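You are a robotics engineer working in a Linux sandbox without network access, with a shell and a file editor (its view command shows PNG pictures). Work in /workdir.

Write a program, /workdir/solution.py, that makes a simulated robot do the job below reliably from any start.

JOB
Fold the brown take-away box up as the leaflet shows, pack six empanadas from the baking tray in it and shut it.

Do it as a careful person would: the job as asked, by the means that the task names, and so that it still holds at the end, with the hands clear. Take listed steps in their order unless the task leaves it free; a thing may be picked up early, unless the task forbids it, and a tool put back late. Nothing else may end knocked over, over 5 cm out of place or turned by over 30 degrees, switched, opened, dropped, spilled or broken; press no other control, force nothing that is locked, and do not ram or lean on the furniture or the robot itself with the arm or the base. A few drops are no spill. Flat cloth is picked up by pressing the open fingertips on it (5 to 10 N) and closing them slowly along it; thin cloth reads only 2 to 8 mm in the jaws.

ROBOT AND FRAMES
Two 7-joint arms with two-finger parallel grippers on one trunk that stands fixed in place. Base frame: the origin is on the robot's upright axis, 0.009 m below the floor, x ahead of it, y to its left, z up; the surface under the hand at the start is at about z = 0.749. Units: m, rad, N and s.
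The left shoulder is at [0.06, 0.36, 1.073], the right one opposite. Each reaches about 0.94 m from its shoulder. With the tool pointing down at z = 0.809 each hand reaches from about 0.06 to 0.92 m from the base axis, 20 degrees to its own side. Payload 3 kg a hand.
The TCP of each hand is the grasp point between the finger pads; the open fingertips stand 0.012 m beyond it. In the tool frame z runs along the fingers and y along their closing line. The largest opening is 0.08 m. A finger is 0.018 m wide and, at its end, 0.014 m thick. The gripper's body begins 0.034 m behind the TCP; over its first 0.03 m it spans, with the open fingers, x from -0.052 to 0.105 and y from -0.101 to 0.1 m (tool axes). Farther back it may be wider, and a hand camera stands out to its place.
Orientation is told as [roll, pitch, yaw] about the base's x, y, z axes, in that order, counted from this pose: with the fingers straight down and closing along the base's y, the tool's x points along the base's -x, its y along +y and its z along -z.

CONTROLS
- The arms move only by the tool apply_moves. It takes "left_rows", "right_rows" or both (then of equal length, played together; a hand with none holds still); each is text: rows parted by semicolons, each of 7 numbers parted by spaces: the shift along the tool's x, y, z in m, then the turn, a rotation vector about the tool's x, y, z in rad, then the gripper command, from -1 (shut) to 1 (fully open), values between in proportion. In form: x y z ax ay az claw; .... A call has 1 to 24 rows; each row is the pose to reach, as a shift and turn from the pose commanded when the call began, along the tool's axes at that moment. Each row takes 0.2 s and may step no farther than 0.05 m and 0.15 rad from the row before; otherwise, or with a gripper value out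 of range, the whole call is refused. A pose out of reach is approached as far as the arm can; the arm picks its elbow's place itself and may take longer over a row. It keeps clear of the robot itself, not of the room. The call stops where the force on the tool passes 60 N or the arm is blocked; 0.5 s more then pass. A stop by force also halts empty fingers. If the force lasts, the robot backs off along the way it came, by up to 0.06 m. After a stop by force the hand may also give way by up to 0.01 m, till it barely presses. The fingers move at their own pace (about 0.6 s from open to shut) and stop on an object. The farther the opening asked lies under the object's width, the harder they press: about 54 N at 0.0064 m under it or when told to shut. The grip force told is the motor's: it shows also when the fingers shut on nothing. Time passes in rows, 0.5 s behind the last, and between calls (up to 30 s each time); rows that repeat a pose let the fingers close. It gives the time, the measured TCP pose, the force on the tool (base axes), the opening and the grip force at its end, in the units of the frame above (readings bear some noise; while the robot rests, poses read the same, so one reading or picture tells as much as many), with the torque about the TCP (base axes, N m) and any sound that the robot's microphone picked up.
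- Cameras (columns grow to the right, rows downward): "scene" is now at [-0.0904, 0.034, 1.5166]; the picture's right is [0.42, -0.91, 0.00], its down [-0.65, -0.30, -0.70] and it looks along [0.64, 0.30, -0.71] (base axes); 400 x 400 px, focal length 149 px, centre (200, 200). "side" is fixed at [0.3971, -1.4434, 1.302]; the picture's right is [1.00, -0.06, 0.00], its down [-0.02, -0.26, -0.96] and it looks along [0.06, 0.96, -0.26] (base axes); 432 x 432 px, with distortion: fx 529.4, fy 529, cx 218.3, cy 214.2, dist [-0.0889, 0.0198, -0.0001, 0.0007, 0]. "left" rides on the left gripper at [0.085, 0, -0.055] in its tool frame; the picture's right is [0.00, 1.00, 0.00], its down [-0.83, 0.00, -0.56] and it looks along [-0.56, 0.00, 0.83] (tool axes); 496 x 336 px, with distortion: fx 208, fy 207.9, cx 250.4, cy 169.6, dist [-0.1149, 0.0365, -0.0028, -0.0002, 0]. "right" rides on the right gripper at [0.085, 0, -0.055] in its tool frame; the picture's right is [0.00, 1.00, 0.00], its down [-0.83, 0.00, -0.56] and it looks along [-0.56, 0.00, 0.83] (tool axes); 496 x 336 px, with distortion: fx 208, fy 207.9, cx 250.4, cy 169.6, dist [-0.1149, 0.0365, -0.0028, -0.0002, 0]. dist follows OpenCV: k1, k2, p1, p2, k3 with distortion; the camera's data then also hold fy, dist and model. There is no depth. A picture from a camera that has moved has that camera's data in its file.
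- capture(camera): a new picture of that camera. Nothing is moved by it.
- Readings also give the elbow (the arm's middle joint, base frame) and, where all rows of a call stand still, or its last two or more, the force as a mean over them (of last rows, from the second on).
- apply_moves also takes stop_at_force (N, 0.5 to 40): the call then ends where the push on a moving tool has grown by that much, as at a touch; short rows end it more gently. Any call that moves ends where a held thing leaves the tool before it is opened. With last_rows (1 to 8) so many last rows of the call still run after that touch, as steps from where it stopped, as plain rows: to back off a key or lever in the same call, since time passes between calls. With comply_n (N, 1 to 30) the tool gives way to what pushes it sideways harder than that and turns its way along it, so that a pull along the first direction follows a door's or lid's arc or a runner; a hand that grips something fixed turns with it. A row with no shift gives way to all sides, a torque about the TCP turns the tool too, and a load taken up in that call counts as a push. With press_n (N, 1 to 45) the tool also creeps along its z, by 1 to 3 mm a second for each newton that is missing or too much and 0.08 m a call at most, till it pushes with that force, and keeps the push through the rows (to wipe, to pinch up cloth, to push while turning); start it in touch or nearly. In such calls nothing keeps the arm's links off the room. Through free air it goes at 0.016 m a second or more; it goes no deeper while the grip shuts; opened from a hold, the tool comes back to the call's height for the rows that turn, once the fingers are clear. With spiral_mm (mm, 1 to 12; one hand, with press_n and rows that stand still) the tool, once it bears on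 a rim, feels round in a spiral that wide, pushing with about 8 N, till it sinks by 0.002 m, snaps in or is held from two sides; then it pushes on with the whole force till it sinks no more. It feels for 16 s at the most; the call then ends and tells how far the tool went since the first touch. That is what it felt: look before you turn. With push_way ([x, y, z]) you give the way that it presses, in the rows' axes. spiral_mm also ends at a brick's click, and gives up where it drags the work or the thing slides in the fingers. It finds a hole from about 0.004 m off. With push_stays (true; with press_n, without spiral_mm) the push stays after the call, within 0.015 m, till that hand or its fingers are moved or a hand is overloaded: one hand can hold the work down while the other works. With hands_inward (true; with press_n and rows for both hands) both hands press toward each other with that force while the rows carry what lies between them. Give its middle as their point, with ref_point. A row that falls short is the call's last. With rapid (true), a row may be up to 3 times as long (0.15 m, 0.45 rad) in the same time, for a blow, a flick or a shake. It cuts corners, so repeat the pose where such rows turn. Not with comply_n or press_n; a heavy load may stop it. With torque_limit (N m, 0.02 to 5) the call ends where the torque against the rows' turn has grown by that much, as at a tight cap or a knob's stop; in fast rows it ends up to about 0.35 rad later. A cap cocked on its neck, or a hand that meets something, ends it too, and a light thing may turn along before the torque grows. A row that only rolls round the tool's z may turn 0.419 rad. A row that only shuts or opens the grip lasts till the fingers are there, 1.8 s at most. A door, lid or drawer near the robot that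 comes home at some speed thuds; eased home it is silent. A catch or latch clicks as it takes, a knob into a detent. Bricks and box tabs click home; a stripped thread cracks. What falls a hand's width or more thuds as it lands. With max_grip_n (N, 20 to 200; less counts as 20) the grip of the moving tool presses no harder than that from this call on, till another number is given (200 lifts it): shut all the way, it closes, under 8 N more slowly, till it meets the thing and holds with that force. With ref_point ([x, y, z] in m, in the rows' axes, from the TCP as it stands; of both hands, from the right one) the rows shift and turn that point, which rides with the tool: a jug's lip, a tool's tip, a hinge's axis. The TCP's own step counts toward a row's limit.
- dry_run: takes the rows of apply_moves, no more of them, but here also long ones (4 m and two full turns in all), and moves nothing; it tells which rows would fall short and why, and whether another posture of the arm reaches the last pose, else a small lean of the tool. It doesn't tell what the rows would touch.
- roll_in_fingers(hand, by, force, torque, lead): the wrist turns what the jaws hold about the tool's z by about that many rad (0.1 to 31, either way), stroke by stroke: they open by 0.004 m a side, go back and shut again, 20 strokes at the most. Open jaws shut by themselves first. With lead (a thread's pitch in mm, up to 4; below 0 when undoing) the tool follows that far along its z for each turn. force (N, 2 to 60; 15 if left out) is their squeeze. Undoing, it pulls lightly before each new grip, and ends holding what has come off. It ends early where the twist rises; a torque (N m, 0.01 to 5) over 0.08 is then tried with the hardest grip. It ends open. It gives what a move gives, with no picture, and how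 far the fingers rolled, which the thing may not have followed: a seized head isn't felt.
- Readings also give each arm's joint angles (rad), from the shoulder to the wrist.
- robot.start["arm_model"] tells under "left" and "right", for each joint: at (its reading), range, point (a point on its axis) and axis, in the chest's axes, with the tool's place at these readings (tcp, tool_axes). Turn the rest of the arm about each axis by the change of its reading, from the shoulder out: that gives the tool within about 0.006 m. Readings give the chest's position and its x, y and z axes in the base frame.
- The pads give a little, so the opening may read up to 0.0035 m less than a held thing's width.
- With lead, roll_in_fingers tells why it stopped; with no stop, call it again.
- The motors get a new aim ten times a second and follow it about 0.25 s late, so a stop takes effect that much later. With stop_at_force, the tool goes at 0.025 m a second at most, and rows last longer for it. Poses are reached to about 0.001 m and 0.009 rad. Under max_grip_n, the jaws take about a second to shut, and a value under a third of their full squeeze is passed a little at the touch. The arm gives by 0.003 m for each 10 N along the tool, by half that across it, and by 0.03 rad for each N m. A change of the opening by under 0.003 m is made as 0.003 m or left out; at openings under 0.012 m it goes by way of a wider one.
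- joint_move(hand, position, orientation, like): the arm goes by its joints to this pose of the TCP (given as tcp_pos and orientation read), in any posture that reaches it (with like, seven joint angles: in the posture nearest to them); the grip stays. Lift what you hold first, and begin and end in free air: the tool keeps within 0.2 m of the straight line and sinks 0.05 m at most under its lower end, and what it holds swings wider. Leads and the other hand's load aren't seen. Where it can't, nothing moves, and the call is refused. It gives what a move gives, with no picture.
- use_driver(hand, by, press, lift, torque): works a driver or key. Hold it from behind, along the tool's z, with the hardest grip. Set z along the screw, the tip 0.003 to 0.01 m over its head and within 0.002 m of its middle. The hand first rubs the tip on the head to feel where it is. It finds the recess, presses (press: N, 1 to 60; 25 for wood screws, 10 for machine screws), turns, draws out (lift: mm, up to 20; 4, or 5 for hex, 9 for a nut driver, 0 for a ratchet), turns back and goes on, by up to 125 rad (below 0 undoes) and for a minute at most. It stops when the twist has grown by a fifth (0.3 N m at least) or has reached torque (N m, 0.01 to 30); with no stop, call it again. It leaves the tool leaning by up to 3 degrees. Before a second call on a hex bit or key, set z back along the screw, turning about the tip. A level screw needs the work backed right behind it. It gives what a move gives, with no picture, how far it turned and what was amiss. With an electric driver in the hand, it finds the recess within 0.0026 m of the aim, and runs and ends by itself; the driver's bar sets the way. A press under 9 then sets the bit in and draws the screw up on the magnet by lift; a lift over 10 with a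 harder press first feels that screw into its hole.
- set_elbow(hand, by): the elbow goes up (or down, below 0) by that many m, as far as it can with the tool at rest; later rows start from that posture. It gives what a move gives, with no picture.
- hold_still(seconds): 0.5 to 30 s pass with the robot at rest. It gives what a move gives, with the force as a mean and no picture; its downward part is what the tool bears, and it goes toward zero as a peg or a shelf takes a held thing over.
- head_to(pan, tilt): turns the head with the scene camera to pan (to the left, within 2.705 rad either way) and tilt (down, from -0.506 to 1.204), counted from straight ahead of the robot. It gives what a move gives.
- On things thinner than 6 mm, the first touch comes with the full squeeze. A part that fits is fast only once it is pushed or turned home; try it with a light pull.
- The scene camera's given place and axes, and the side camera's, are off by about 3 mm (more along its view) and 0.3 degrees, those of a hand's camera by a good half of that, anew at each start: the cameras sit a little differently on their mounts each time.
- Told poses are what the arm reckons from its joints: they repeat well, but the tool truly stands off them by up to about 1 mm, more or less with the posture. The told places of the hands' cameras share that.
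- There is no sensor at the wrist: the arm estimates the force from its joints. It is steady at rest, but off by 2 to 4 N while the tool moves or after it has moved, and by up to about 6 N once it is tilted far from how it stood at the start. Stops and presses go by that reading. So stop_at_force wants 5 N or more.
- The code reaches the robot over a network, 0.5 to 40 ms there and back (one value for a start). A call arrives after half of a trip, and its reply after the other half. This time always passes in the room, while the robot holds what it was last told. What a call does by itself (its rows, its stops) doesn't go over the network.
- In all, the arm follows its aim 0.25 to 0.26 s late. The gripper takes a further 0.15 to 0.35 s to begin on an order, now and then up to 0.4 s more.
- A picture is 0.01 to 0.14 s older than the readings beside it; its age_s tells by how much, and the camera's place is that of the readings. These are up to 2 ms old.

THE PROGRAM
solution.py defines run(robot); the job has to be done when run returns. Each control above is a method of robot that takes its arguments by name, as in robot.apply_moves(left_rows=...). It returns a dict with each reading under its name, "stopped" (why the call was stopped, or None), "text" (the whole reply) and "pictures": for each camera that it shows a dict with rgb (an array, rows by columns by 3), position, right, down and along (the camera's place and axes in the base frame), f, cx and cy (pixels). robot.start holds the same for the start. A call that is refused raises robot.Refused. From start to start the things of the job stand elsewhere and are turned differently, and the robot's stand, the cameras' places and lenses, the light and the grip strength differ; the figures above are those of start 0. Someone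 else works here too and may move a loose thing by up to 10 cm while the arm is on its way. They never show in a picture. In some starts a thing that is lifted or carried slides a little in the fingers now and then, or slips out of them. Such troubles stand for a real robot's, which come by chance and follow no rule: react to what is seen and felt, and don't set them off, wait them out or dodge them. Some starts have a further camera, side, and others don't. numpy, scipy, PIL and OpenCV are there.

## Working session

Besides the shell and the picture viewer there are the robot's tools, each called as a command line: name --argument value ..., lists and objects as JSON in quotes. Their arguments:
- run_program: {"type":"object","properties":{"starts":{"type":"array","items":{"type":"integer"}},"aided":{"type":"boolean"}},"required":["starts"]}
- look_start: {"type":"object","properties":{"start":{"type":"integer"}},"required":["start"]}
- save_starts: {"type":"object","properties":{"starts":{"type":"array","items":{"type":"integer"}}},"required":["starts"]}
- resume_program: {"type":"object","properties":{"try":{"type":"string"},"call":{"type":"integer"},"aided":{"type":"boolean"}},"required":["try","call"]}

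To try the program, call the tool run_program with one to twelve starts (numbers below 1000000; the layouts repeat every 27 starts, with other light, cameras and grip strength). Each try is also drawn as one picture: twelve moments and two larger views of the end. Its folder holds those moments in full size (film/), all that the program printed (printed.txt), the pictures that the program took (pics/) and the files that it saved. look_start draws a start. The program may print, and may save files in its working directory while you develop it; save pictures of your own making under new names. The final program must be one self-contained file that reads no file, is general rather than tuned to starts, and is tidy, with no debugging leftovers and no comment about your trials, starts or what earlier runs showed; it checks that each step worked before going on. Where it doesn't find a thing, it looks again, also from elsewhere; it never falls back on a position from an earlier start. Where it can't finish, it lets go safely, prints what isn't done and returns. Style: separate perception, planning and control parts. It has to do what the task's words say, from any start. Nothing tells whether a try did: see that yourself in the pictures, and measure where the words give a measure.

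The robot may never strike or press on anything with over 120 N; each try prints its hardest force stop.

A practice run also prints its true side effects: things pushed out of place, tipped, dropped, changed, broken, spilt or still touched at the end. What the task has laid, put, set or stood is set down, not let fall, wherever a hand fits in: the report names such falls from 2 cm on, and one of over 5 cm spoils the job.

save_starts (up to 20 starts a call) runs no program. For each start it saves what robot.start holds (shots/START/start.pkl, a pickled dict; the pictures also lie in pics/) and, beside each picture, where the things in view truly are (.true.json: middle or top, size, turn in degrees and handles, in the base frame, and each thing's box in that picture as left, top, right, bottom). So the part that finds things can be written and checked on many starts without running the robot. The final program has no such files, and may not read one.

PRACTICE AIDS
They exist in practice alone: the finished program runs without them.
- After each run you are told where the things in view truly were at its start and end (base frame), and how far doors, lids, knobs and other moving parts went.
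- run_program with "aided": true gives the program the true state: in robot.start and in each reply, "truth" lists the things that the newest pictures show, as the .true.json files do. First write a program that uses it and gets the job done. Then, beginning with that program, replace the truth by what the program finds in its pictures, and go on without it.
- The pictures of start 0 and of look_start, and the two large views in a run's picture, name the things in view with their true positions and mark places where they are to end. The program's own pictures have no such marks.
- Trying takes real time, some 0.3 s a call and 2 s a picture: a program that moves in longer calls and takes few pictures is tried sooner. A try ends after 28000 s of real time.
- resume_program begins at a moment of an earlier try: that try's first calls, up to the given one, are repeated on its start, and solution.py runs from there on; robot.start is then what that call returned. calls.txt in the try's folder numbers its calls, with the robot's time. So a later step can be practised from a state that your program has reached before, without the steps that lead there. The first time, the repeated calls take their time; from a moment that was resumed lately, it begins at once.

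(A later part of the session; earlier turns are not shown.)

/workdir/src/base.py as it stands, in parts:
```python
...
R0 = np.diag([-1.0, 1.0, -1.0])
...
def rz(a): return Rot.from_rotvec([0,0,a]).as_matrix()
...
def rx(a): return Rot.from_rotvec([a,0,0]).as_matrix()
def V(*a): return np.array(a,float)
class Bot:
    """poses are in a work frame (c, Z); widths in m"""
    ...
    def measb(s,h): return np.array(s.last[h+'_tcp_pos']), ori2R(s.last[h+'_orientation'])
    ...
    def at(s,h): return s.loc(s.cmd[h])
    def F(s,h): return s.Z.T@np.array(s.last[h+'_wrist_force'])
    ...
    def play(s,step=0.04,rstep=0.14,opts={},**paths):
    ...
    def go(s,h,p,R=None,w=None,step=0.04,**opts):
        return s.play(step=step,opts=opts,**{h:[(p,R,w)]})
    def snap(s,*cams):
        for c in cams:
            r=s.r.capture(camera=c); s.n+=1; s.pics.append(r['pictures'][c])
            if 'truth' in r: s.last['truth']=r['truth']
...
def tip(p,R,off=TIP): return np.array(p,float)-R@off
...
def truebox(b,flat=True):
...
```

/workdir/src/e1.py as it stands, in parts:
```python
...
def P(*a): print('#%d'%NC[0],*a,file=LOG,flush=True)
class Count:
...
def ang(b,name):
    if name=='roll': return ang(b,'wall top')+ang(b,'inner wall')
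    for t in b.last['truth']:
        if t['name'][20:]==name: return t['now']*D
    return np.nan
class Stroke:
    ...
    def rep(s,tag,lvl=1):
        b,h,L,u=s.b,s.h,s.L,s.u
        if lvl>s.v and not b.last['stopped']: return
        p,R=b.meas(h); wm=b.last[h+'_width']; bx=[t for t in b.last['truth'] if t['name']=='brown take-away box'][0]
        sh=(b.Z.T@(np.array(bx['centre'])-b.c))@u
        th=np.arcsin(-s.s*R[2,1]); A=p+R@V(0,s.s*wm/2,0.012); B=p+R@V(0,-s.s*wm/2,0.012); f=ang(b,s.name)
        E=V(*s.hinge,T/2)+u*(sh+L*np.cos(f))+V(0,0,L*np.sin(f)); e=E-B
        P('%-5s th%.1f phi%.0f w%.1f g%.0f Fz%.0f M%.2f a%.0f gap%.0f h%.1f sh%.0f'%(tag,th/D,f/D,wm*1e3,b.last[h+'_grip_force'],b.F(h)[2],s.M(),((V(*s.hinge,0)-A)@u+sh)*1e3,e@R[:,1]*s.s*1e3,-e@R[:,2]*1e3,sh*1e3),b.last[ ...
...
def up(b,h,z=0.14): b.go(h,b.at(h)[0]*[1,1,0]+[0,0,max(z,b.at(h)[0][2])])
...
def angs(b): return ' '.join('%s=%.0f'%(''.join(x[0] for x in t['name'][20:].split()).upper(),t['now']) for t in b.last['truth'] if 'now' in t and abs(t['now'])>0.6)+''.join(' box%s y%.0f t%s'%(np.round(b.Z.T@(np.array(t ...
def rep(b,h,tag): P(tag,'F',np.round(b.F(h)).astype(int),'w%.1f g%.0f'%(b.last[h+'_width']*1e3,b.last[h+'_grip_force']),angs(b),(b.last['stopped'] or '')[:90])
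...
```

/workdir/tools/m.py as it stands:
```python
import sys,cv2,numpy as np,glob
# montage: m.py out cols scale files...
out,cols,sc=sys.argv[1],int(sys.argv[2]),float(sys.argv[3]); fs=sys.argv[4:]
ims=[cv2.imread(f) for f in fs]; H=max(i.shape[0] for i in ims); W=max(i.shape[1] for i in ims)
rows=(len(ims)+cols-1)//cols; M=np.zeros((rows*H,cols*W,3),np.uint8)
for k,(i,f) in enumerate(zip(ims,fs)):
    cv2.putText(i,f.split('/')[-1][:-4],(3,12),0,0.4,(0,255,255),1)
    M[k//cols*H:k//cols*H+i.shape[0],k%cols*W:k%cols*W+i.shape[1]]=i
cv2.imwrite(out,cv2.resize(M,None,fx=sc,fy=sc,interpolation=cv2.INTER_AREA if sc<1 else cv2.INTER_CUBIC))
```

```bash
cd /workdir; cat >> src/e1.py <<'EOF'
def rep2(b,h,tag): P(tag,'F',np.round(b.F(h)).astype(int),angs(b),(b.last['stopped'] or '')[:90],*[l for l in b.last['text'].split('\n') if 'heard' in l])
def lidpt(a1,a2,r,n,x=0):
    """point r along lid from lid hinge, n off the lid's inner face"""
    H=V(x,-0.1057-0.0523*np.cos(a1*D),T/2+0.0523*np.sin(a1*D)); a=(a1+a2)*D
    return H+r*V(0,-np.cos(a),np.sin(a))+n*V(0,np.sin(a),np.cos(a))
def lift_lid(b):
    truebox(b); R=rz(-90*D)@R0
    b.play(left=[(tip((-0.106,0.06,0.13),R),R,0.04),(tip((-0.106,0.06,0.025),R),R,0.04)]); b.play(left=[(None,None,0)],opts=dict(max_grip_n=20)); rep(b,'left','held')
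    def G(a,w,n=0.032):
        return (lidpt(a,0,0.155,n,-0.1025),rx(-(a-18)*D)@rz(90*D)@R0,w)
    h='right'; up(b,h); b.play(right=[G(0,0.04,0.13),G(0,0.04)]); b.play(right=[G(0,0)],opts=dict(max_grip_n=20)); rep(b,h,'held'); b.snap('scene')
    for a in (10,30,55):
        b.play(right=[G(a-10,0),G(a-5,0),G(a,0)],step=0.01); rep2(b,h,'lift %d'%a)
    b.last=b.r.hold_still(seconds=4)
    b.play(right=[G(a,0) for a in (45,35,25)],step=0.01); rep2(b,h,'back')
    b.play(right=[G(25,0.04)]); p,R,_=G(25,0); b.play(right=[(p-R[:,2]*0.06,)]); rep2(b,h,'free')
EOF
cat src/base.py src/e1.py > solution.py; cat >> solution.py <<'EOF'
def run(robot):
    b=Bot(Count(robot,483)); h='right'
    b.c=V(0.554,-0.0455,0.7487); b.Z=rz(10.7*D); truebox(b)
    lift_lid(b)
    a0=ang(b,'back wall')/D
    def G(a1,a2,gap=0,r=0.175):
        lam=np.interp(a1+a2,(25,90,180),(55,50,0)); R=rx(lam*D)@rz(90*D)@R0
        return (lidpt(a1,a2,r,-T/2-gap)-R@V(-0.009,0,0.012),R,0.05)
    p,R,w=G(a0,0,0.015)
    b.play(right=[(V(0,-0.44,0.2),rz(90*D)@R0),(p-R[:,2]*0.07,R,w),(p,R,w)]); rep2(b,h,'under'); b.snap('scene')
    for a in (40,55,70,85,90):
        b.play(right=[G(a-5,0),G(a,0)],step=0.01); rep2(b,h,'push %d'%a)
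    b.snap('scene')
    b.play(left=[(None,None,0.04)]); up(b,'left'); rep2(b,h,'left free')
    R=rx(-20*D)@rz(-90*D)@R0
    b.play(left=[(tip((0,0.14,0.13),R),R,0.07),(tip((0,0.13,0.02),R),R,0.07),(tip((0,0.118,0.02),R),R,0.07)]); rep2(b,h,'stop')
    for a in (15,30,45,55,65,70,75,80,85,90,92):
        b.play(right=[G(90,a-2),G(90,a)],step=0.006); rep2(b,h,'push %d'%a)
        if a in (55,80): b.snap('scene')
        if abs(b.F(h)[2])>20: break
    b.snap('scene','right')
    b.last=b.r.hold_still(seconds=5)
    b.go(h,b.at(h)[0]+[0,0,0.03],step=0.005); rep2(b,h,'off')
    b.go(h,b.at(h)[0]+[0,-0.03,0.08],step=0.01); rep2(b,h,'off'); b.snap('scene','right')
EOF
```

```text
(no output)
```

resume_program --try "033_start13" --call 483 --aided true

```text
start 13: the program crashed; ended at 737 s after 13 calls; force stops 0; side effects: order box right side is still touched; picture: runs/034_start13/film.png
truly, at the start (base frame, m): brown take-away box middle [0.554, -0.045, 0.75], turned -169.0 degrees; empanada middle [0.682, 0.27, 0.764], turned 123.0 degrees; brown take-away box inside top [0.554, -0.047, 0.751], turned -169.0 degrees; empanada middle [0.628, 0.495, 0.764], turned 129.0 degrees; empanada middle [0.558, 0.446, 0.764], turned 122.0 degrees; empanada middle [0.752, 0.319, 0.764], turned 128.0 degrees; empanada middle [0.62, 0.358, 0.764], turned 127.0 degrees; empanada middle [0.69, 0.407, 0.764], turned 120.0 degrees; brown take-away box front wall middle [0.529, 0.084, 0.75], turned to -0.0 degrees (shut 90.0, open 0.0); brown take-away box right side middle [0.424, -0.07, 0.75], turned to 0.0 degrees (shut 90.0, open 0.0); brown take-away box right front ear middle [0.399, 0.06, 0.75], turned to -0.0 degrees (shut 90.0, open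 0.0); brown take-away box wall top middle [0.524, 0.113, 0.75], turned to -0.0 degrees (shut 90.0, open 0.0); brown take-away box inner wall middle [0.518, 0.141, 0.75], turned to -0.0 degrees (shut 90.0, open 0.0); brown take-away box left side middle [0.684, -0.021, 0.75], turned to 0.0 degrees (shut 90.0, open 0.0); brown take-away box back wall middle [0.578, -0.175, 0.75], turned to -0.0 degrees (shut 90.0, open 0.0); brown take-away box left front ear middle [0.659, 0.109, 0.75], turned to -0.0 degrees (shut 90.0, open 0.0)
truly, at the end (base frame, m): brown take-away box middle [0.538, 0.018, 0.75], turned -175.0 degrees; empanada middle [0.682, 0.27, 0.764], turned 123.0 degrees; brown take-away box inside top [0.538, 0.016, 0.751], turned -175.0 degrees; empanada middle [0.628, 0.495, 0.764], turned 129.0 degrees; empanada middle [0.558, 0.446, 0.764], turned 122.0 degrees; empanada middle [0.752, 0.319, 0.764], turned 128.0 degrees; empanada middle [0.62, 0.358, 0.764], turned 127.0 degrees; empanada middle [0.69, 0.407, 0.764], turned 120.0 degrees; brown take-away box right side middle [0.432, 0.008, 0.776], turned to 90.1 degrees (shut 90.0, open 0.0); brown take-away box inner wall middle [0.529, 0.117, 0.777], turned to 91.7 degrees (shut 90.0, open 0.0); brown take-away box wall top middle [0.529, 0.12, 0.803], turned to 87.5 degrees (shut 90.0, open 0.0); brown take-away box front wall middle [0.528, 0.123, 0.776], turned to 89.5 degrees (shut 90.0, open 0.0); brown take-away box right lid wing middle [0.46, -0.25, 0.793], turned to 90.1 degrees (shut 90.0, open 0.0); brown take-away box right back ear middle [0.471, -0.093, 0.776], turned to 87.4 degrees (shut 90.0, open 0.0); brown take-away box lid flap middle [0.571, -0.337, 0.806], turned to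 87.9 degrees (shut 90.0, open 0.0); brown take-away box lid middle [0.562, -0.239, 0.771], turned to -3.1 degrees (shut 90.0, open 0.0)
truly, parts that move: brown take-away box front wall turns from 90 (shut) to 0 (open) degrees: -0 at the start, -0 to 89.5 on the way, 89.5 at the end; brown take-away box right side turns from 90 (shut) to 0 (open) degrees: 0 at the start, 0 to 90.1 on the way, 90.1 at the end; brown take-away box right front ear turns from 90 (shut) to 0 (open) degrees: -0 at the start, -0 to -0 on the way, -0 at the end; brown take-away box wall top turns from 90 (shut) to 0 (open) degrees: -0 at the start, -0 to 87.5 on the way, 87.5 at the end; brown take-away box inner wall turns from 90 (shut) to 0 (open) degrees: -0 at the start, -0 to 91.7 on the way, 91.7 at the end; brown take-away box left side turns from 90 (shut) to 0 (open) degrees: 0 at the start, 0 to 89.1 on the way, 89.1 at the end; brown take-away box back wall turns from 90 (shut) to 0 (open) degrees: -0 at the start, -0.1 to -0 on the way, -0 at the end; brown take-away box left front ear turns from 90 (shut) to 0 (open) degrees: -0 at the start, -0 to -0 on the way, -0 at the end
  r = _umath_linalg.det(a, signature=signature)
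Traceback (most recent call last):
  File "solution.py", line 239, in run
    b.play(right=[(V(0,-0.44,0.2),rz(90*D)@R0),(p-R[:,2]*0.07,R,w),(p,R,w)]); rep2(b,h,'under'); b.snap('scene')
    ~~~~~~^^^^^^^^^^^^^^^^^^^^^^^^^^^^^^^^^^^^^^^^^^^^^^^^^^^^^^^^^^^^^^^^^^
  File "solution.py", line 32, in play
    rv=Rot.from_matrix(cur[h][1].T@R).as_rotvec(); nxt[h]=(p,R,w,rv)
       ~~~~~~~~~~~~~~~^^^^^^^^^^^^^^^
  File "scipy/spatial/transform/_rotation.pyx", line 1159, in scipy.spatial.transform._rotation.Rotation.from_matrix
numpy.linalg.LinAlgError: SVD did not converge
```

```bash
cd /workdir; R=$(ls -d runs/*|tail -1); cat $R/log.txt; python3 tools/m.py v/a.png 3 1 $R/pics/*.png
```

```text
#485 held F [ 1  0 -2] w2.4 g23 RS=90 IW=92 WT=88 FW=90 LLW=93 RBE=87 LF=88 box[-1 -1  1] y-175 t0 
#488 held F [1 0 0] w2.4 g23 RLW=90 RS=90 IW=92 LF=88 WT=88 FW=90 RBE=87 box[-1  0  1] y-174 t0 
#490 lift 10 F [ 1  2 -4] RLW=90 RS=90 IW=92 LF=88 WT=88 FW=90 L=3 RBE=87 box[-1  0  2] y-174 t0 
#491 lift 30 F [ 1 -3 -1] RLW=90 RS=90 IW=92 LF=88 WT=88 FW=90 L=9 RBE=87 box[-1  0  3] y-174 t1 
#492 lift 55 F [ 2 -3  0] RLW=90 RS=90 IW=92 LF=88 WT=88 FW=90 L=8 RBE=87 box[-1  0  2] y-174 t1 
#494 back F [1 3 1] RLW=90 RS=90 IW=92 LF=88 WT=88 FW=90 L=4 RBE=87 box[-1  0  1] y-174 t0 
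#496 free F [ 2  0 -2] RS=90 IW=92 WT=88 FW=90 RLW=90 RBE=87 LF=88 L=-3 box[-1  0  1] y-175 t0 
```

View /workdir/runs/034_start13/film.png

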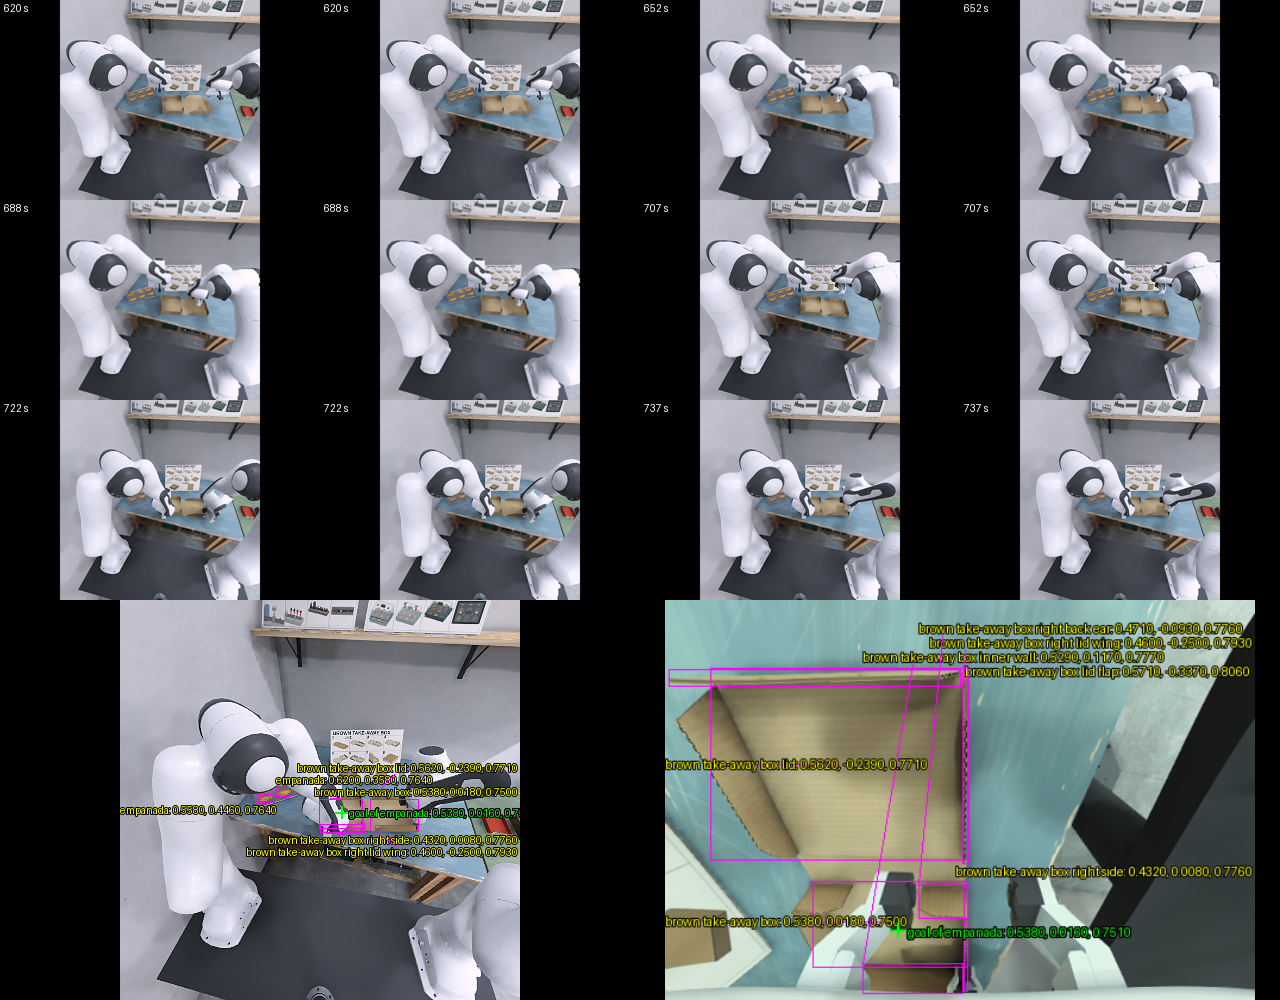

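```bash
cd /workdir; cat src/base.py src/e1.py > solution.py; cat >> solution.py <<'EOF'
def run(robot):
    b=Bot(Count(robot,496)); h='right'; b.w['left']=0
    b.c=V(0.554,-0.0455,0.7487); b.Z=rz(10.7*D); truebox(b)
    a0=8
    def G(a1,a2,gap=0):
        a=a1+a2; d=np.interp(a,(10,40,120),(0.014,0.022,0.03))
        lam=np.interp(a,(8,22,70,100,180),(33,50,45,45,0)); R=rx(lam*D)@rz(90*D)@R0
        if lam+a<90: return (lidpt(a1,a2,0.204+gap,-T/2)-R@V(-0.009,0,0.012-d),R,0.05)
        return (lidpt(a1,a2,0.204-d,-T/2-gap)-R@V(-0.009,0,0.012),R,0.05)
    p,R,w=G(a0,0,0.015)
    b.play(right=[(V(0,-0.42,0.16),rz(90*D)@R0),(p+[0,-0.02,0.06],R,w),(p,R,w)]); rep2(b,h,'under'); b.snap('scene')
    for a in (15,22,30,40,55,70,85,92):
        b.play(right=[G(a-7,0),G(a-3,0),G(a,0)],step=0.01); rep2(b,h,'push %d'%a)
        if a==40: b.snap('scene')
    b.snap('scene')
    b.play(left=[(None,None,0.04)]); up(b,'left'); rep2(b,h,'left free')
    R=rx(-15*D)@rz(-90*D)@R0
    b.play(left=[(tip((0,0.14,0.13),R),R,0.07),(tip((0,0.13,0.025),R),R,0.07),(tip((0,0.118,0.025),R),R,0.07)]); rep2(b,h,'stop')
    for a in (15,30,45,55,65,70,75,80,85,90,92):
        b.play(right=[G(90,a-2),G(90,a)],step=0.006); rep2(b,h,'push %d'%a)
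        if a in (55,80): b.snap('scene')
        if abs(b.F(h)[2])>20: break
    b.snap('scene','right')
    b.last=b.r.hold_still(seconds=5)
    b.go(h,b.at(h)[0]+[0,0,0.03],step=0.005); rep2(b,h,'off')
    b.go(h,b.at(h)[0]+[0,-0.03,0.08],step=0.01); rep2(b,h,'off'); b.snap('scene','right')
EOF
```

```text
(no output)
```

resume_program --try "034_start13" --call 496 --aided true

```text
start 13: the program ran to its end; ended at 767 s after 19 calls; force stops 0; side effects: none; picture: runs/035_start13/film.png
truly, at the start (base frame, m): brown take-away box middle [0.554, -0.045, 0.75], turned -169.0 degrees; empanada middle [0.682, 0.27, 0.764], turned 123.0 degrees; brown take-away box inside top [0.554, -0.047, 0.751], turned -169.0 degrees; empanada middle [0.628, 0.495, 0.764], turned 129.0 degrees; empanada middle [0.558, 0.446, 0.764], turned 122.0 degrees; empanada middle [0.752, 0.319, 0.764], turned 128.0 degrees; empanada middle [0.62, 0.358, 0.764], turned 127.0 degrees; empanada middle [0.69, 0.407, 0.764], turned 120.0 degrees; brown take-away box front wall middle [0.529, 0.084, 0.75], turned to -0.0 degrees (shut 90.0, open 0.0); brown take-away box right side middle [0.424, -0.07, 0.75], turned to 0.0 degrees (shut 90.0, open 0.0); brown take-away box right front ear middle [0.399, 0.06, 0.75], turned to -0.0 degrees (shut 90.0, open 0.0); brown take-away box wall top middle [0.524, 0.113, 0.75], turned to -0.0 degrees (shut 90.0, open 0.0); brown take-away box inner wall middle [0.518, 0.141, 0.75], turned to -0.0 degrees (shut 90.0, open 0.0); brown take-away box left side middle [0.684, -0.021, 0.75], turned to 0.0 degrees (shut 90.0, open 0.0); brown take-away box back wall middle [0.578, -0.175, 0.75], turned to -0.0 degrees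 (shut 90.0, open 0.0); brown take-away box left front ear middle [0.659, 0.109, 0.75], turned to -0.0 degrees (shut 90.0, open 0.0)
truly, at the end (base frame, m): brown take-away box middle [0.511, 0.17, 0.75], turned -170.0 degrees; empanada middle [0.682, 0.27, 0.764], turned 123.0 degrees; brown take-away box inside top [0.511, 0.169, 0.751], turned -170.0 degrees; empanada middle [0.628, 0.495, 0.764], turned 129.0 degrees; empanada middle [0.558, 0.446, 0.764], turned 122.0 degrees; empanada middle [0.752, 0.319, 0.764], turned 128.0 degrees; empanada middle [0.62, 0.358, 0.764], turned 127.0 degrees; empanada middle [0.69, 0.407, 0.764], turned 120.0 degrees; brown take-away box left back ear middle [0.605, 0.082, 0.776], turned to 89.2 degrees (shut 90.0, open 0.0); brown take-away box left side middle [0.616, 0.188, 0.776], turned to 89.1 degrees (shut 90.0, open 0.0); brown take-away box back wall middle [0.533, 0.041, 0.757], turned to 16.2 degrees (shut 90.0, open 0.0); brown take-away box right back ear middle [0.452, 0.055, 0.776], turned to 88.0 degrees (shut 90.0, open 0.0); brown take-away box right side middle [0.406, 0.152, 0.776], turned to 90.1 degrees (shut 90.0, open 0.0); brown take-away box inner wall middle [0.494, 0.269, 0.777], turned to 91.7 degrees (shut 90.0, open 0.0); brown take-away box wall top middle [0.493, 0.272, 0.802], turned to 87.5 degrees (shut 90.0, open 0.0); brown take-away box front wall middle [0.493, 0.275, 0.776], turned to 89.5 degrees (shut 90.0, open 0.0)
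truly, parts that move: brown take-away box front wall turns from 90 (shut) to 0 (open) degrees: -0 at the start, -0 to 89.5 on the way, 89.5 at the end; brown take-away box right side turns from 90 (shut) to 0 (open) degrees: 0 at the start, 0 to 90.1 on the way, 90.1 at the end; brown take-away box right front ear turns from 90 (shut) to 0 (open) degrees: -0 at the start, -0 to 89.6 on the way, 89.6 at the end; brown take-away box wall top turns from 90 (shut) to 0 (open) degrees: -0 at the start, -0 to 87.5 on the way, 87.5 at the end; brown take-away box inner wall turns from 90 (shut) to 0 (open) degrees: -0 at the start, -0 to 91.7 on the way, 91.7 at the end; brown take-away box left side turns from 90 (shut) to 0 (open) degrees: 0 at the start, 0 to 89.1 on the way, 89.1 at the end; brown take-away box back wall turns from 90 (shut) to 0 (open) degrees: -0 at the start, -0 to 16.2 on the way, 16.2 at the end; brown take-away box left front ear turns from 90 (shut) to 0 (open) degrees: -0 at the start, -0 to -0 on the way, -0 at the end
   #19 right hand out of reach, approached as far as the arm can: row 4 (row 4: the arm would meet the other arm; short by 0.004 m and 0.017 rad)
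#19 SHORT r p[ -0.1  17.5 171.2] e[-0.1 -6.1  8.6] F[-0.7 -1.   1.1] w50.4 box[-13 153   1] y-170 t0 LBE=89 LS=89 BW=16 RBE=88 RS=90 IW=92 WT=88 FW=90
```

```bash
cd /workdir; R=$(ls -d runs/*|tail -1); cat $R/log.txt; python3 tools/m.py v/a.png 3 1 $R/pics/*.png
```

```text
#497 under F [-1 -1  1] LF=88 RFE=90 RS=90 IW=92 WT=88 FW=90 L=-3 LLW=93 box[ 0 -1  1] y-175 t0 
#499 push 15 F [ 0  0 -1] LF=88 RFE=90 RS=90 L=-2 IW=92 WT=88 FW=90 RLW=90 box[ 0 -1  1] y-174 t0 
#500 push 22 F [ 0 -1 -1] LF=88 RFE=90 RS=90 IW=92 WT=88 FW=90 RLW=90 box[ 0 -1  1] y-174 t0 
#501 push 30 F [ 0 -4 -1] LF=88 RFE=90 RS=90 L=3 IW=92 WT=88 FW=90 RLW=90 box[0 0 1] y-174 t0 
#502 push 40 F [ 0 -6  2] LF=88 RFE=90 RS=90 L=8 IW=92 WT=88 FW=90 RLW=90 box[0 0 1] y-174 t0 
#504 push 55 F [ 0 -2 -2] LF=88 RFE=90 RS=90 L=9 IW=92 WT=88 FW=90 RLW=90 box[ 0 -1  1] y-174 t0 
#505 push 70 F [ 0 -2 -2] LF=88 RFE=90 RS=90 L=10 IW=92 WT=88 FW=90 RLW=90 box[ 0 -1  1] y-174 t0 
#506 push 85 F [-1 -3 -1] LF=88 RFE=90 RS=90 L=10 IW=92 WT=88 FW=90 RLW=90 box[ 0 -1  1] y-174 t0 
#507 push 92 F [-1 -4 -1] LF=88 RFE=90 RS=90 L=10 IW=92 WT=88 FW=90 RLW=90 box[ 0 -1  1] y-174 t0 
#510 left free F [-1 -2 -1] RBE=88 RS=90 LF=88 BW=16 RLW=90 L=-3 LLW=93 LBE=89 box[-13 153   1] y-170 t0 
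#511 stop F [-1 -1 -1] LBE=89 LS=89 BW=16 RBE=88 RS=90 IW=92 WT=88 FW=90 box[-13 153   1] y-170 t0 
#512 push 15 F [-1 -3  0] LBE=89 LS=89 BW=16 RBE=88 RS=90 IW=92 WT=88 FW=90 box[-13 153   1] y-170 t0 
#513 push 30 F [ 0 -1  0] LBE=89 LS=89 BW=16 RBE=88 RS=90 IW=92 WT=88 FW=90 box[-13 153   1] y-170 t0 
#514 push 45 F [-1 -1  1] LBE=89 LS=89 BW=16 RBE=88 RS=90 IW=92 WT=88 FW=90 box[-13 153   1] y-170 t0 
```

```bash
cd /workdir
cat src/base.py src/e1.py > solution.py; cat >> solution.py <<'EOF'
def run(robot):
    b=Bot(Count(robot,483)); h='left'
    b.c=V(0.554,-0.0455,0.7487); b.Z=rz(10.7*D); truebox(b)
    b.go('right',V(0,-0.4,0.2)); b.c=V(0,0,0.7487); b.Z=np.eye(3)
    def emp(p): 
        t=min([t for t in b.last['truth'] if t['name']=='empanada'],key=lambda t:np.linalg.norm(np.array(t['centre'][:2])-p[:2])); return t
    def rep(tag): t=emp(b.measb(h)[0]); P(tag,np.round(b.F(h),1),'w%.1f g%.1f'%(b.last[h+'_width']*1e3,b.last[h+'_grip_force']),t['centre'],t['size'],t['yaw'],t['tilt'],b.last['stopped'] or '')
    p=V(0.62,0.358,0); R=rz(-53*D)@R0
    b.play(left=[(p+[0,0,0.15],R,0.06)]); b.snap(h); b.play(left=[(p+[0,0,0.06],R,0.06)]); b.snap(h)
    b.play(left=[(p+[0,0,0.0045+0.012+0.003],R,0.052)]); b.snap(h); rep('down')
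    for i in range(8):
        b.play(left=[(None,None,b.last[h+'_width']-0.0031)]*4); rep('close')
        if b.last[h+'_grip_force']>2.5: break
    b.snap(h)
    b.last=b.r.hold_still(seconds=2); P(b.last['left_mean force'])
    b.play(left=[(p+[0,0,0.06],)],step=0.01); rep('lift'); b.snap(h)
    b.last=b.r.hold_still(seconds=5); rep('hold'); P(b.last['left_mean force'])
    b.play(left=[(p+[0,0,0.0195],)],step=0.01); rep('down'); b.play(left=[(None,None,0.06)]); b.play(left=[(p+[0,0,0.06],)]); b.snap(h); rep('up')
EOF
```

```text
(no output)
```

resume_program --try "033_start13" --call 483 --aided true

```text
start 13: the program ran to its end; ended at 732 s after 20 calls; force stops 0; side effects: none; picture: runs/036_start13/film.png
truly, at the start (base frame, m): brown take-away box middle [0.554, -0.045, 0.75], turned -169.0 degrees; empanada middle [0.682, 0.27, 0.764], turned 123.0 degrees; brown take-away box inside top [0.554, -0.047, 0.751], turned -169.0 degrees; empanada middle [0.628, 0.495, 0.764], turned 129.0 degrees; empanada middle [0.558, 0.446, 0.764], turned 122.0 degrees; empanada middle [0.752, 0.319, 0.764], turned 128.0 degrees; empanada middle [0.62, 0.358, 0.764], turned 127.0 degrees; empanada middle [0.69, 0.407, 0.764], turned 120.0 degrees; brown take-away box front wall middle [0.529, 0.084, 0.75], turned to -0.0 degrees (shut 90.0, open 0.0); brown take-away box right side middle [0.424, -0.07, 0.75], turned to 0.0 degrees (shut 90.0, open 0.0); brown take-away box right front ear middle [0.399, 0.06, 0.75], turned to -0.0 degrees (shut 90.0, open 0.0); brown take-away box wall top middle [0.524, 0.113, 0.75], turned to -0.0 degrees (shut 90.0, open 0.0); brown take-away box inner wall middle [0.518, 0.141, 0.75], turned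 to -0.0 degrees (shut 90.0, open 0.0); brown take-away box left side middle [0.684, -0.021, 0.75], turned to 0.0 degrees (shut 90.0, open 0.0); brown take-away box back wall middle [0.578, -0.175, 0.75], turned to -0.0 degrees (shut 90.0, open 0.0); brown take-away box left front ear middle [0.659, 0.109, 0.75], turned to -0.0 degrees (shut 90.0, open 0.0)
truly, at the end (base frame, m): brown take-away box middle [0.539, 0.018, 0.75], turned -174.0 degrees; empanada middle [0.621, 0.357, 0.764], turned 127.0 degrees; brown take-away box inside top [0.539, 0.016, 0.751], turned -174.0 degrees; empanada middle [0.628, 0.495, 0.764], turned 129.0 degrees; empanada middle [0.558, 0.446, 0.764], turned 122.0 degrees; empanada middle [0.752, 0.319, 0.764], turned 128.0 degrees; empanada middle [0.69, 0.407, 0.764], turned 120.0 degrees; empanada middle [0.682, 0.27, 0.764], turned 123.0 degrees; baking tray middle [0.654, 0.382, 0.753], turned -145.0 degrees; brown take-away box lid flap middle [0.575, -0.342, 0.772], turned to 87.9 degrees (shut 90.0, open 0.0); brown take-away box left front ear middle [0.606, 0.128, 0.776], turned to 89.6 degrees (shut 90.0, open 0.0); brown take-away box lid middle [0.565, -0.24, 0.75], turned to 0.0 degrees (shut 90.0, open 0.0); brown take-away box left lid wing middle [0.666, -0.234, 0.771], turned to 93.0 degrees (shut 90.0, open 0.0); brown take-away box right lid wing middle [0.465, -0.254, 0.771], turned to 95.3 degrees (shut 90.0, open 0.0); brown take-away box front wall middle [0.529, 0.123, 0.776], turned to 89.5 degrees (shut 90.0, open 0.0); brown take-away box wall top middle [0.529, 0.12, 0.802], turned to 87.5 degrees (shut 90.0, open 0.0)
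truly, parts that move: brown take-away box front wall turns from 90 (shut) to 0 (open) degrees: -0 at the start, -0 to 89.5 on the way, 89.5 at the end; brown take-away box right side turns from 90 (shut) to 0 (open) degrees: 0 at the start, 0 to 0 on the way, 0 at the end; brown take-away box right front ear turns from 90 (shut) to 0 (open) degrees: -0 at the start, -0 to 89.6 on the way, 89.6 at the end; brown take-away box wall top turns from 90 (shut) to 0 (open) degrees: -0 at the start, -0 to 87.5 on the way, 87.5 at the end; brown take-away box inner wall turns from 90 (shut) to 0 (open) degrees: -0 at the start, -0 to 91.7 on the way, 91.7 at the end; brown take-away box left side turns from 90 (shut) to 0 (open) degrees: 0 at the start, 0 to 89.1 on the way, 89.1 at the end; brown take-away box back wall turns from 90 (shut) to 0 (open) degrees: -0 at the start, -0 to -0 on the way, -0 at the end; brown take-away box left front ear turns from 90 (shut) to 0 (open) degrees: -0 at the start, -0 to 89.6 on the way, 89.6 at the end
   #11 stopped in row 4 (left hand): the held thing left the tool; the commanded pose is now the measured one
```

```bash
cd /workdir; R=$(ls -d runs/*|tail -1); cat $R/log.txt; python3 tools/m.py v/a.png 3 0.9 $R/pics/*.png
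```

```text
#490 down [ 1.  -0.8 -0.3] w51.8 g0.1 [0.62, 0.358, 0.764] [0.083, 0.042, 0.022] 127.0 0 
#491 close [ 0.9 -0.8 -0.3] w48.8 g0.1 [0.62, 0.358, 0.764] [0.083, 0.042, 0.022] 127.0 0 
#492 close [ 1.  -0.8 -0.3] w45.8 g0.0 [0.62, 0.358, 0.764] [0.083, 0.042, 0.022] 127.0 0 
#493 close [ 1.1 -0.7 -0.4] w42.9 g0.1 [0.62, 0.358, 0.764] [0.083, 0.042, 0.022] 127.0 0 
#494 close [ 0.9 -1.1 -0.3] w39.0 g7.2 [0.621, 0.359, 0.764] [0.083, 0.042, 0.022] 127.0 0 stopped in row 4 (left hand): the held thing left the tool; the commanded pose is now the measured one
#496 [0.83, -1.07, -0.32]
#497 lift [ 2.3  0.6 -2.7] w39.0 g7.4 [0.621, 0.357, 0.803] [0.083, 0.042, 0.022] 127.0 0 
#499 hold [ 2.2  0.5 -2.4] w39.0 g7.1 [0.621, 0.357, 0.803] [0.083, 0.042, 0.022] 127.0 0 
#499 [2.25, 0.54, -2.41]
#500 down [1.3 0.5 2.9] w39.0 g7.2 [0.621, 0.357, 0.764] [0.083, 0.042, 0.022] 127.0 0 
#503 up [ 2.1 -0.1  1.3] w60.0 g0.2 [0.621, 0.357, 0.764] [0.083, 0.042, 0.022] 127.0 0 
```

View /workdir/v/a.png

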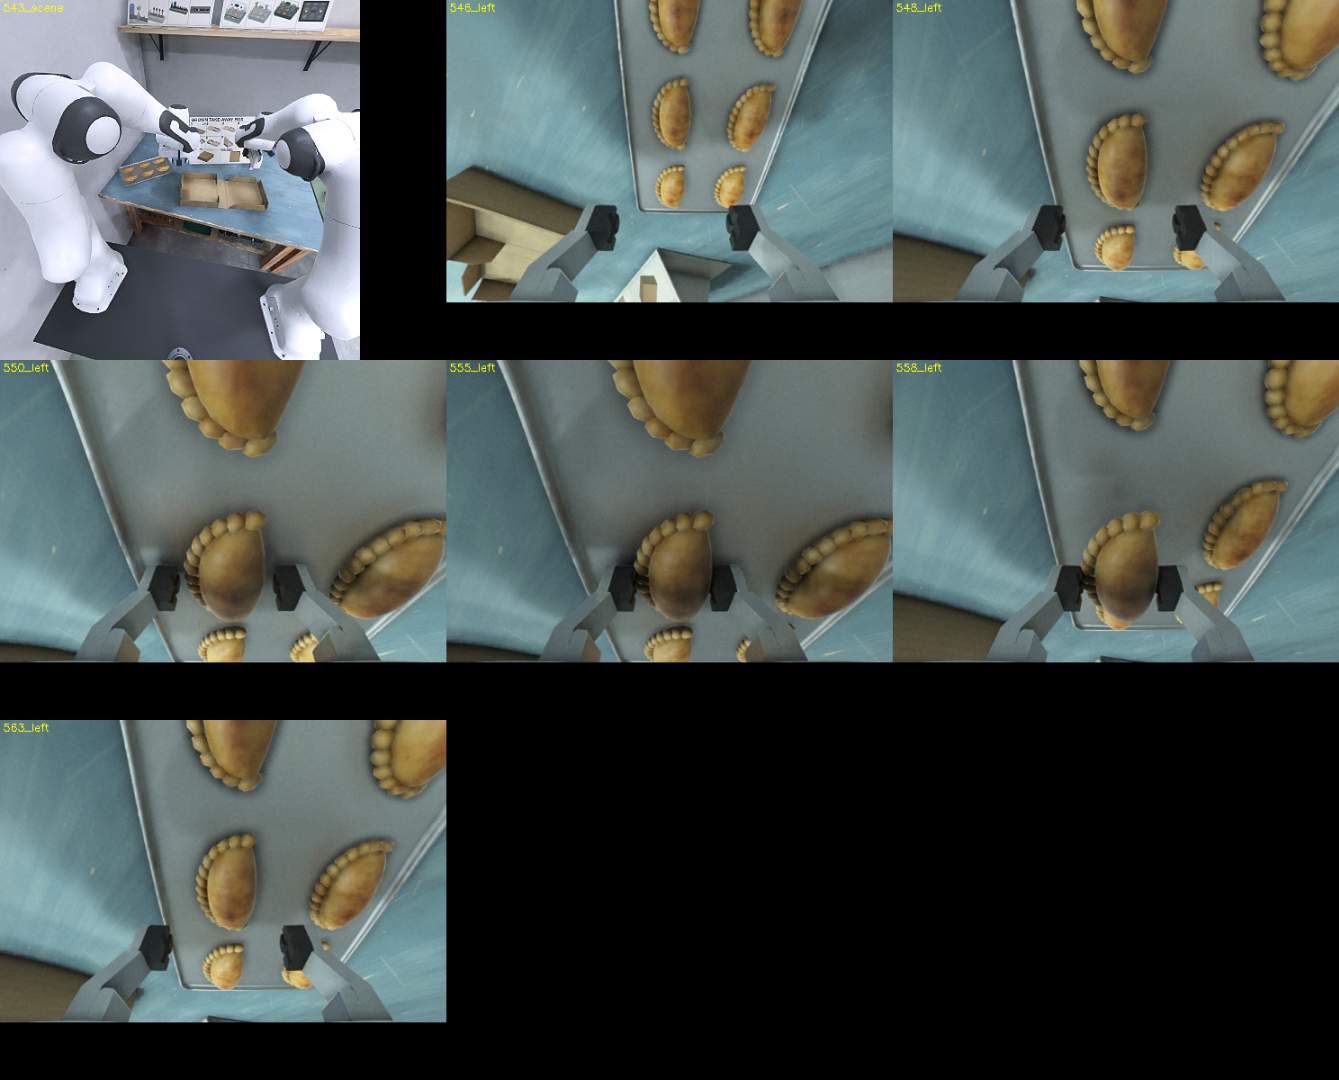

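```bash
cd /workdir; cat src/base.py src/e1.py > solution.py; cat >> solution.py <<'EOF'
def run(robot):
    b=Bot(Count(robot,483)); h='left'
    b.c=V(0.554,-0.0455,0.7487); b.Z=rz(10.7*D); truebox(b)
    b.go('right',V(0,-0.4,0.2)); b.c=V(0,0,0.7487); b.Z=np.eye(3)
    def emp(p): 
        t=min([t for t in b.last['truth'] if t['name']=='empanada'],key=lambda t:np.linalg.norm(np.array(t['centre'][:2])-p[:2])); return t
    def rep(tag): t=emp(b.measb(h)[0]); P(tag,'w%.1f g%.1f'%(b.last[h+'_width']*1e3,b.last[h+'_grip_force']),t['centre'],t['size'],t['tilt'],b.last['stopped'] or '')
    p=V(0.62,0.358,0); R=rz(-53*D)@R0
    b.play(left=[(p+[0,0,0.15],R,0.06)]); b.snap(h)
    b.play(left=[(p+[0,0,0.06],R,0.06),(p+[0,0,0.0045+0.012+0.003],R,0.052)]); rep('down')
    for w in (42,41.5,41,40.5,40,39.5,39,38,37):
        b.play(left=[(None,None,w/1e3+0.005)]);b.play(left=[(None,None,w/1e3)]*4); rep('close %g'%w)
    b.play(left=[(None,None,0)]*10,opts=dict(max_grip_n=20)); rep('20N')
    b.play(left=[(None,None,0.06)]); b.play(left=[(p+[0,0,0.06],)]); b.snap(h); rep('up')
    p=V(0.69,0.407,0); R=rz(-60*D)@R0
    b.play(left=[(p+[0,0,0.06],R,0.06),(p+[0,0,0.0045+0.012+0.009],R,0.052)]); rep('down')
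    for w in (42,41,40,39,38,37):
        b.play(left=[(None,None,w/1e3+0.005)]);b.play(left=[(None,None,w/1e3)]*4); rep('close %g'%w)
    b.play(left=[(None,None,0)]*10,opts=dict(max_grip_n=200)); rep('54N')
    b.play(left=[(None,None,0.06)]); b.play(left=[(p+[0,0,0.06],)]); b.snap(h); rep('up')
EOF
```

```text
(no output)
```

resume_program --try "033_start13" --call 483 --aided true

```text
start 13: the program ran to its end; ended at 762 s after 43 calls; force stops 0; side effects: empanada broken; empanada broken; picture: runs/037_start13/film.png
truly, at the start (base frame, m): brown take-away box middle [0.554, -0.045, 0.75], turned -169.0 degrees; empanada middle [0.682, 0.27, 0.764], turned 123.0 degrees; brown take-away box inside top [0.554, -0.047, 0.751], turned -169.0 degrees; empanada middle [0.628, 0.495, 0.764], turned 129.0 degrees; empanada middle [0.558, 0.446, 0.764], turned 122.0 degrees; empanada middle [0.752, 0.319, 0.764], turned 128.0 degrees; empanada middle [0.62, 0.358, 0.764], turned 127.0 degrees; empanada middle [0.69, 0.407, 0.764], turned 120.0 degrees; brown take-away box front wall middle [0.529, 0.084, 0.75], turned to -0.0 degrees (shut 90.0, open 0.0); brown take-away box right side middle [0.424, -0.07, 0.75], turned to 0.0 degrees (shut 90.0, open 0.0); brown take-away box right front ear middle [0.399, 0.06, 0.75], turned to -0.0 degrees (shut 90.0, open 0.0); brown take-away box wall top middle [0.524, 0.113, 0.75], turned to -0.0 degrees (shut 90.0, open 0.0); brown take-away box inner wall middle [0.518, 0.141, 0.75], turned to -0.0 degrees (shut 90.0, open 0.0); brown take-away box left side middle [0.684, -0.021, 0.75], turned to 0.0 degrees (shut 90.0, open 0.0); brown take-away box back wall middle [0.578, -0.175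, 0.75], turned to -0.0 degrees (shut 90.0, open 0.0); brown take-away box left front ear middle [0.659, 0.109, 0.75], turned to -0.0 degrees (shut 90.0, open 0.0)
truly, at the end (base frame, m): brown take-away box middle [0.539, 0.018, 0.75], turned -174.0 degrees; empanada middle [0.682, 0.27, 0.764], turned 123.0 degrees; brown take-away box inside top [0.539, 0.016, 0.751], turned -174.0 degrees; empanada middle [0.628, 0.495, 0.764], turned 129.0 degrees; empanada middle [0.558, 0.446, 0.764], turned 122.0 degrees; empanada middle [0.752, 0.319, 0.764], turned 128.0 degrees; empanada middle [0.621, 0.359, 0.764], turned 127.0 degrees; empanada middle [0.69, 0.406, 0.764], turned 124.0 degrees; baking tray middle [0.654, 0.382, 0.753], turned -145.0 degrees; brown take-away box lid flap middle [0.575, -0.342, 0.772], turned to 87.9 degrees (shut 90.0, open 0.0); brown take-away box lid middle [0.565, -0.24, 0.75], turned to 0.0 degrees (shut 90.0, open 0.0); brown take-away box left lid wing middle [0.666, -0.234, 0.771], turned to 93.0 degrees (shut 90.0, open 0.0); brown take-away box right lid wing middle [0.465, -0.254, 0.771], turned to 95.3 degrees (shut 90.0, open 0.0); brown take-away box front wall middle [0.529, 0.123, 0.776], turned to 89.5 degrees (shut 90.0, open 0.0); brown take-away box wall top middle [0.529, 0.12, 0.802], turned to 87.5 degrees (shut 90.0, open 0.0); brown take-away box back wall middle [0.552, -0.114, 0.75], turned to -0.0 degrees (shut 90.0, open 0.0)
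truly, parts that move: brown take-away box front wall turns from 90 (shut) to 0 (open) degrees: -0 at the start, -0 to 89.5 on the way, 89.5 at the end; brown take-away box right side turns from 90 (shut) to 0 (open) degrees: 0 at the start, 0 to 0 on the way, 0 at the end; brown take-away box right front ear turns from 90 (shut) to 0 (open) degrees: -0 at the start, -0 to 89.6 on the way, 89.6 at the end; brown take-away box wall top turns from 90 (shut) to 0 (open) degrees: -0 at the start, -0 to 87.5 on the way, 87.5 at the end; brown take-away box inner wall turns from 90 (shut) to 0 (open) degrees: -0 at the start, -0 to 91.7 on the way, 91.7 at the end; brown take-away box left side turns from 90 (shut) to 0 (open) degrees: 0 at the start, 0 to 89.1 on the way, 89.1 at the end; brown take-away box back wall turns from 90 (shut) to 0 (open) degrees: -0 at the start, -0 to -0 on the way, -0 at the end; brown take-away box left front ear turns from 90 (shut) to 0 (open) degrees: -0 at the start, -0 to -0 on the way, -0 at the end
   #18 stopped in row 2 (left hand): the held thing left the tool; the commanded pose is now the measured one
   #22 stopped in row 4 (left hand): the held thing left the tool; the commanded pose is now the measured one
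   #23 stopped in row 3 (left hand): the held thing left the tool; the commanded pose is now the measured one
```

```bash
cd /workdir; R=$(ls -d runs/*|tail -1); cat $R/log.txt
```

```text
#487 down w51.8 g0.0 [0.62, 0.358, 0.764] [0.083, 0.042, 0.022] 0 
#489 close 42 w41.8 g0.1 [0.62, 0.358, 0.764] [0.083, 0.042, 0.022] 0 
#491 close 41.5 w41.8 g0.1 [0.62, 0.358, 0.764] [0.083, 0.042, 0.022] 0 
#493 close 41 w41.0 g1.3 [0.62, 0.358, 0.764] [0.083, 0.042, 0.022] 0 
#495 close 40.5 w40.3 g2.1 [0.62, 0.358, 0.764] [0.083, 0.042, 0.022] 0 
#497 close 40 w39.4 g6.0 [0.62, 0.359, 0.764] [0.083, 0.042, 0.022] 0 
#499 close 39.5 w39.8 g3.9 [0.62, 0.359, 0.764] [0.083, 0.042, 0.022] 0 
#501 close 39 w38.9 g7.7 [0.62, 0.359, 0.764] [0.083, 0.042, 0.022] 0 stopped in row 2 (left hand): the held thing left the tool; the commanded pose is now the measured one
#503 close 38 w39.0 g6.5 [0.621, 0.359, 0.764] [0.083, 0.042, 0.022] 0 
#505 close 37 w32.6 g28.7 [0.621, 0.359, 0.764] [0.083, 0.042, 0.022] 0 stopped in row 4 (left hand): the held thing left the tool; the commanded pose is now the measured one
#506 20N w34.7 g4.9 [0.621, 0.359, 0.764] [0.083, 0.042, 0.022] 0 stopped in row 3 (left hand): the held thing left the tool; the commanded pose is now the measured one
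#509 up w59.8 g0.1 [0.621, 0.359, 0.764] [0.083, 0.042, 0.022] 0 
#510 down w53.9 g0.0 [0.69, 0.407, 0.764] [0.083, 0.042, 0.022] 0 
#512 close 42 w42.6 g0.0 [0.69, 0.407, 0.764] [0.083, 0.042, 0.022] 0 
#514 close 41 w40.6 g0.1 [0.69, 0.407, 0.764] [0.083, 0.042, 0.022] 0 
#516 close 40 w41.8 g0.1 [0.69, 0.407, 0.764] [0.083, 0.042, 0.022] 0 
#518 close 39 w38.6 g0.0 [0.69, 0.407, 0.764] [0.083, 0.042, 0.022] 0 
#520 close 38 w38.6 g6.8 [0.691, 0.406, 0.764] [0.083, 0.042, 0.022] 0 
#522 close 37 w37.9 g11.7 [0.691, 0.406, 0.764] [0.083, 0.042, 0.022] 0 
#523 54N w27.7 g45.3 [0.691, 0.406, 0.766] [0.083, 0.042, 0.022] 4 
#526 up w59.8 g0.0 [0.69, 0.406, 0.764] [0.083, 0.042, 0.022] 3 
```

```bash
cd /workdir; cat src/base.py src/e1.py > solution.py; cat >> solution.py <<'EOF'
def run(robot):
    b=Bot(Count(robot,0)); h='left'; b.c=V(0,0,0.7487)
    def rows(*ws,**k):
        b.last=b.r.apply_moves(left_rows=';'.join('0 0 0 0 0 0 %.5f'%(w/40-1) for w in ws),**k); b.w[h]=ws[-1]/1e3
        return '%.1f/%.1f%s'%(b.last[h+'_width']*1e3,b.last[h+'_grip_force'],'!' if b.last['stopped'] else '')
    E=[(0.62,0.358,127),(0.69,0.407,120),(0.558,0.446,122)]
    for k,(x,y,a) in enumerate(E):
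        p=V(x,y,0); R=rz((a-180)*D)@R0
        b.play(left=[(p+[0,0,0.06],R,0.055),(p+[0,0,0.0045+0.012+(0.003,0.008,0.003)[k]],R,0.055)])
        for w in ((42,41.2,40.8,40.4,40,39.6,39.2),(41,40.2,39.8,39.4,39,38.6,38.2),(40.4,40.4,40.4,40,40,40,39))[k]:
            o=[rows(*[w+6]*3)]; t=b.last['time']; o+=[rows(w)]; o.append('dt%.1f'%(b.last['time']-t)); o+=[rows(w) for i in range(4)]
            P(k,w,*o)
        rows(55,55,55); b.play(left=[(p+[0,0,0.06],)])
EOF
```

```text
(no output)
```

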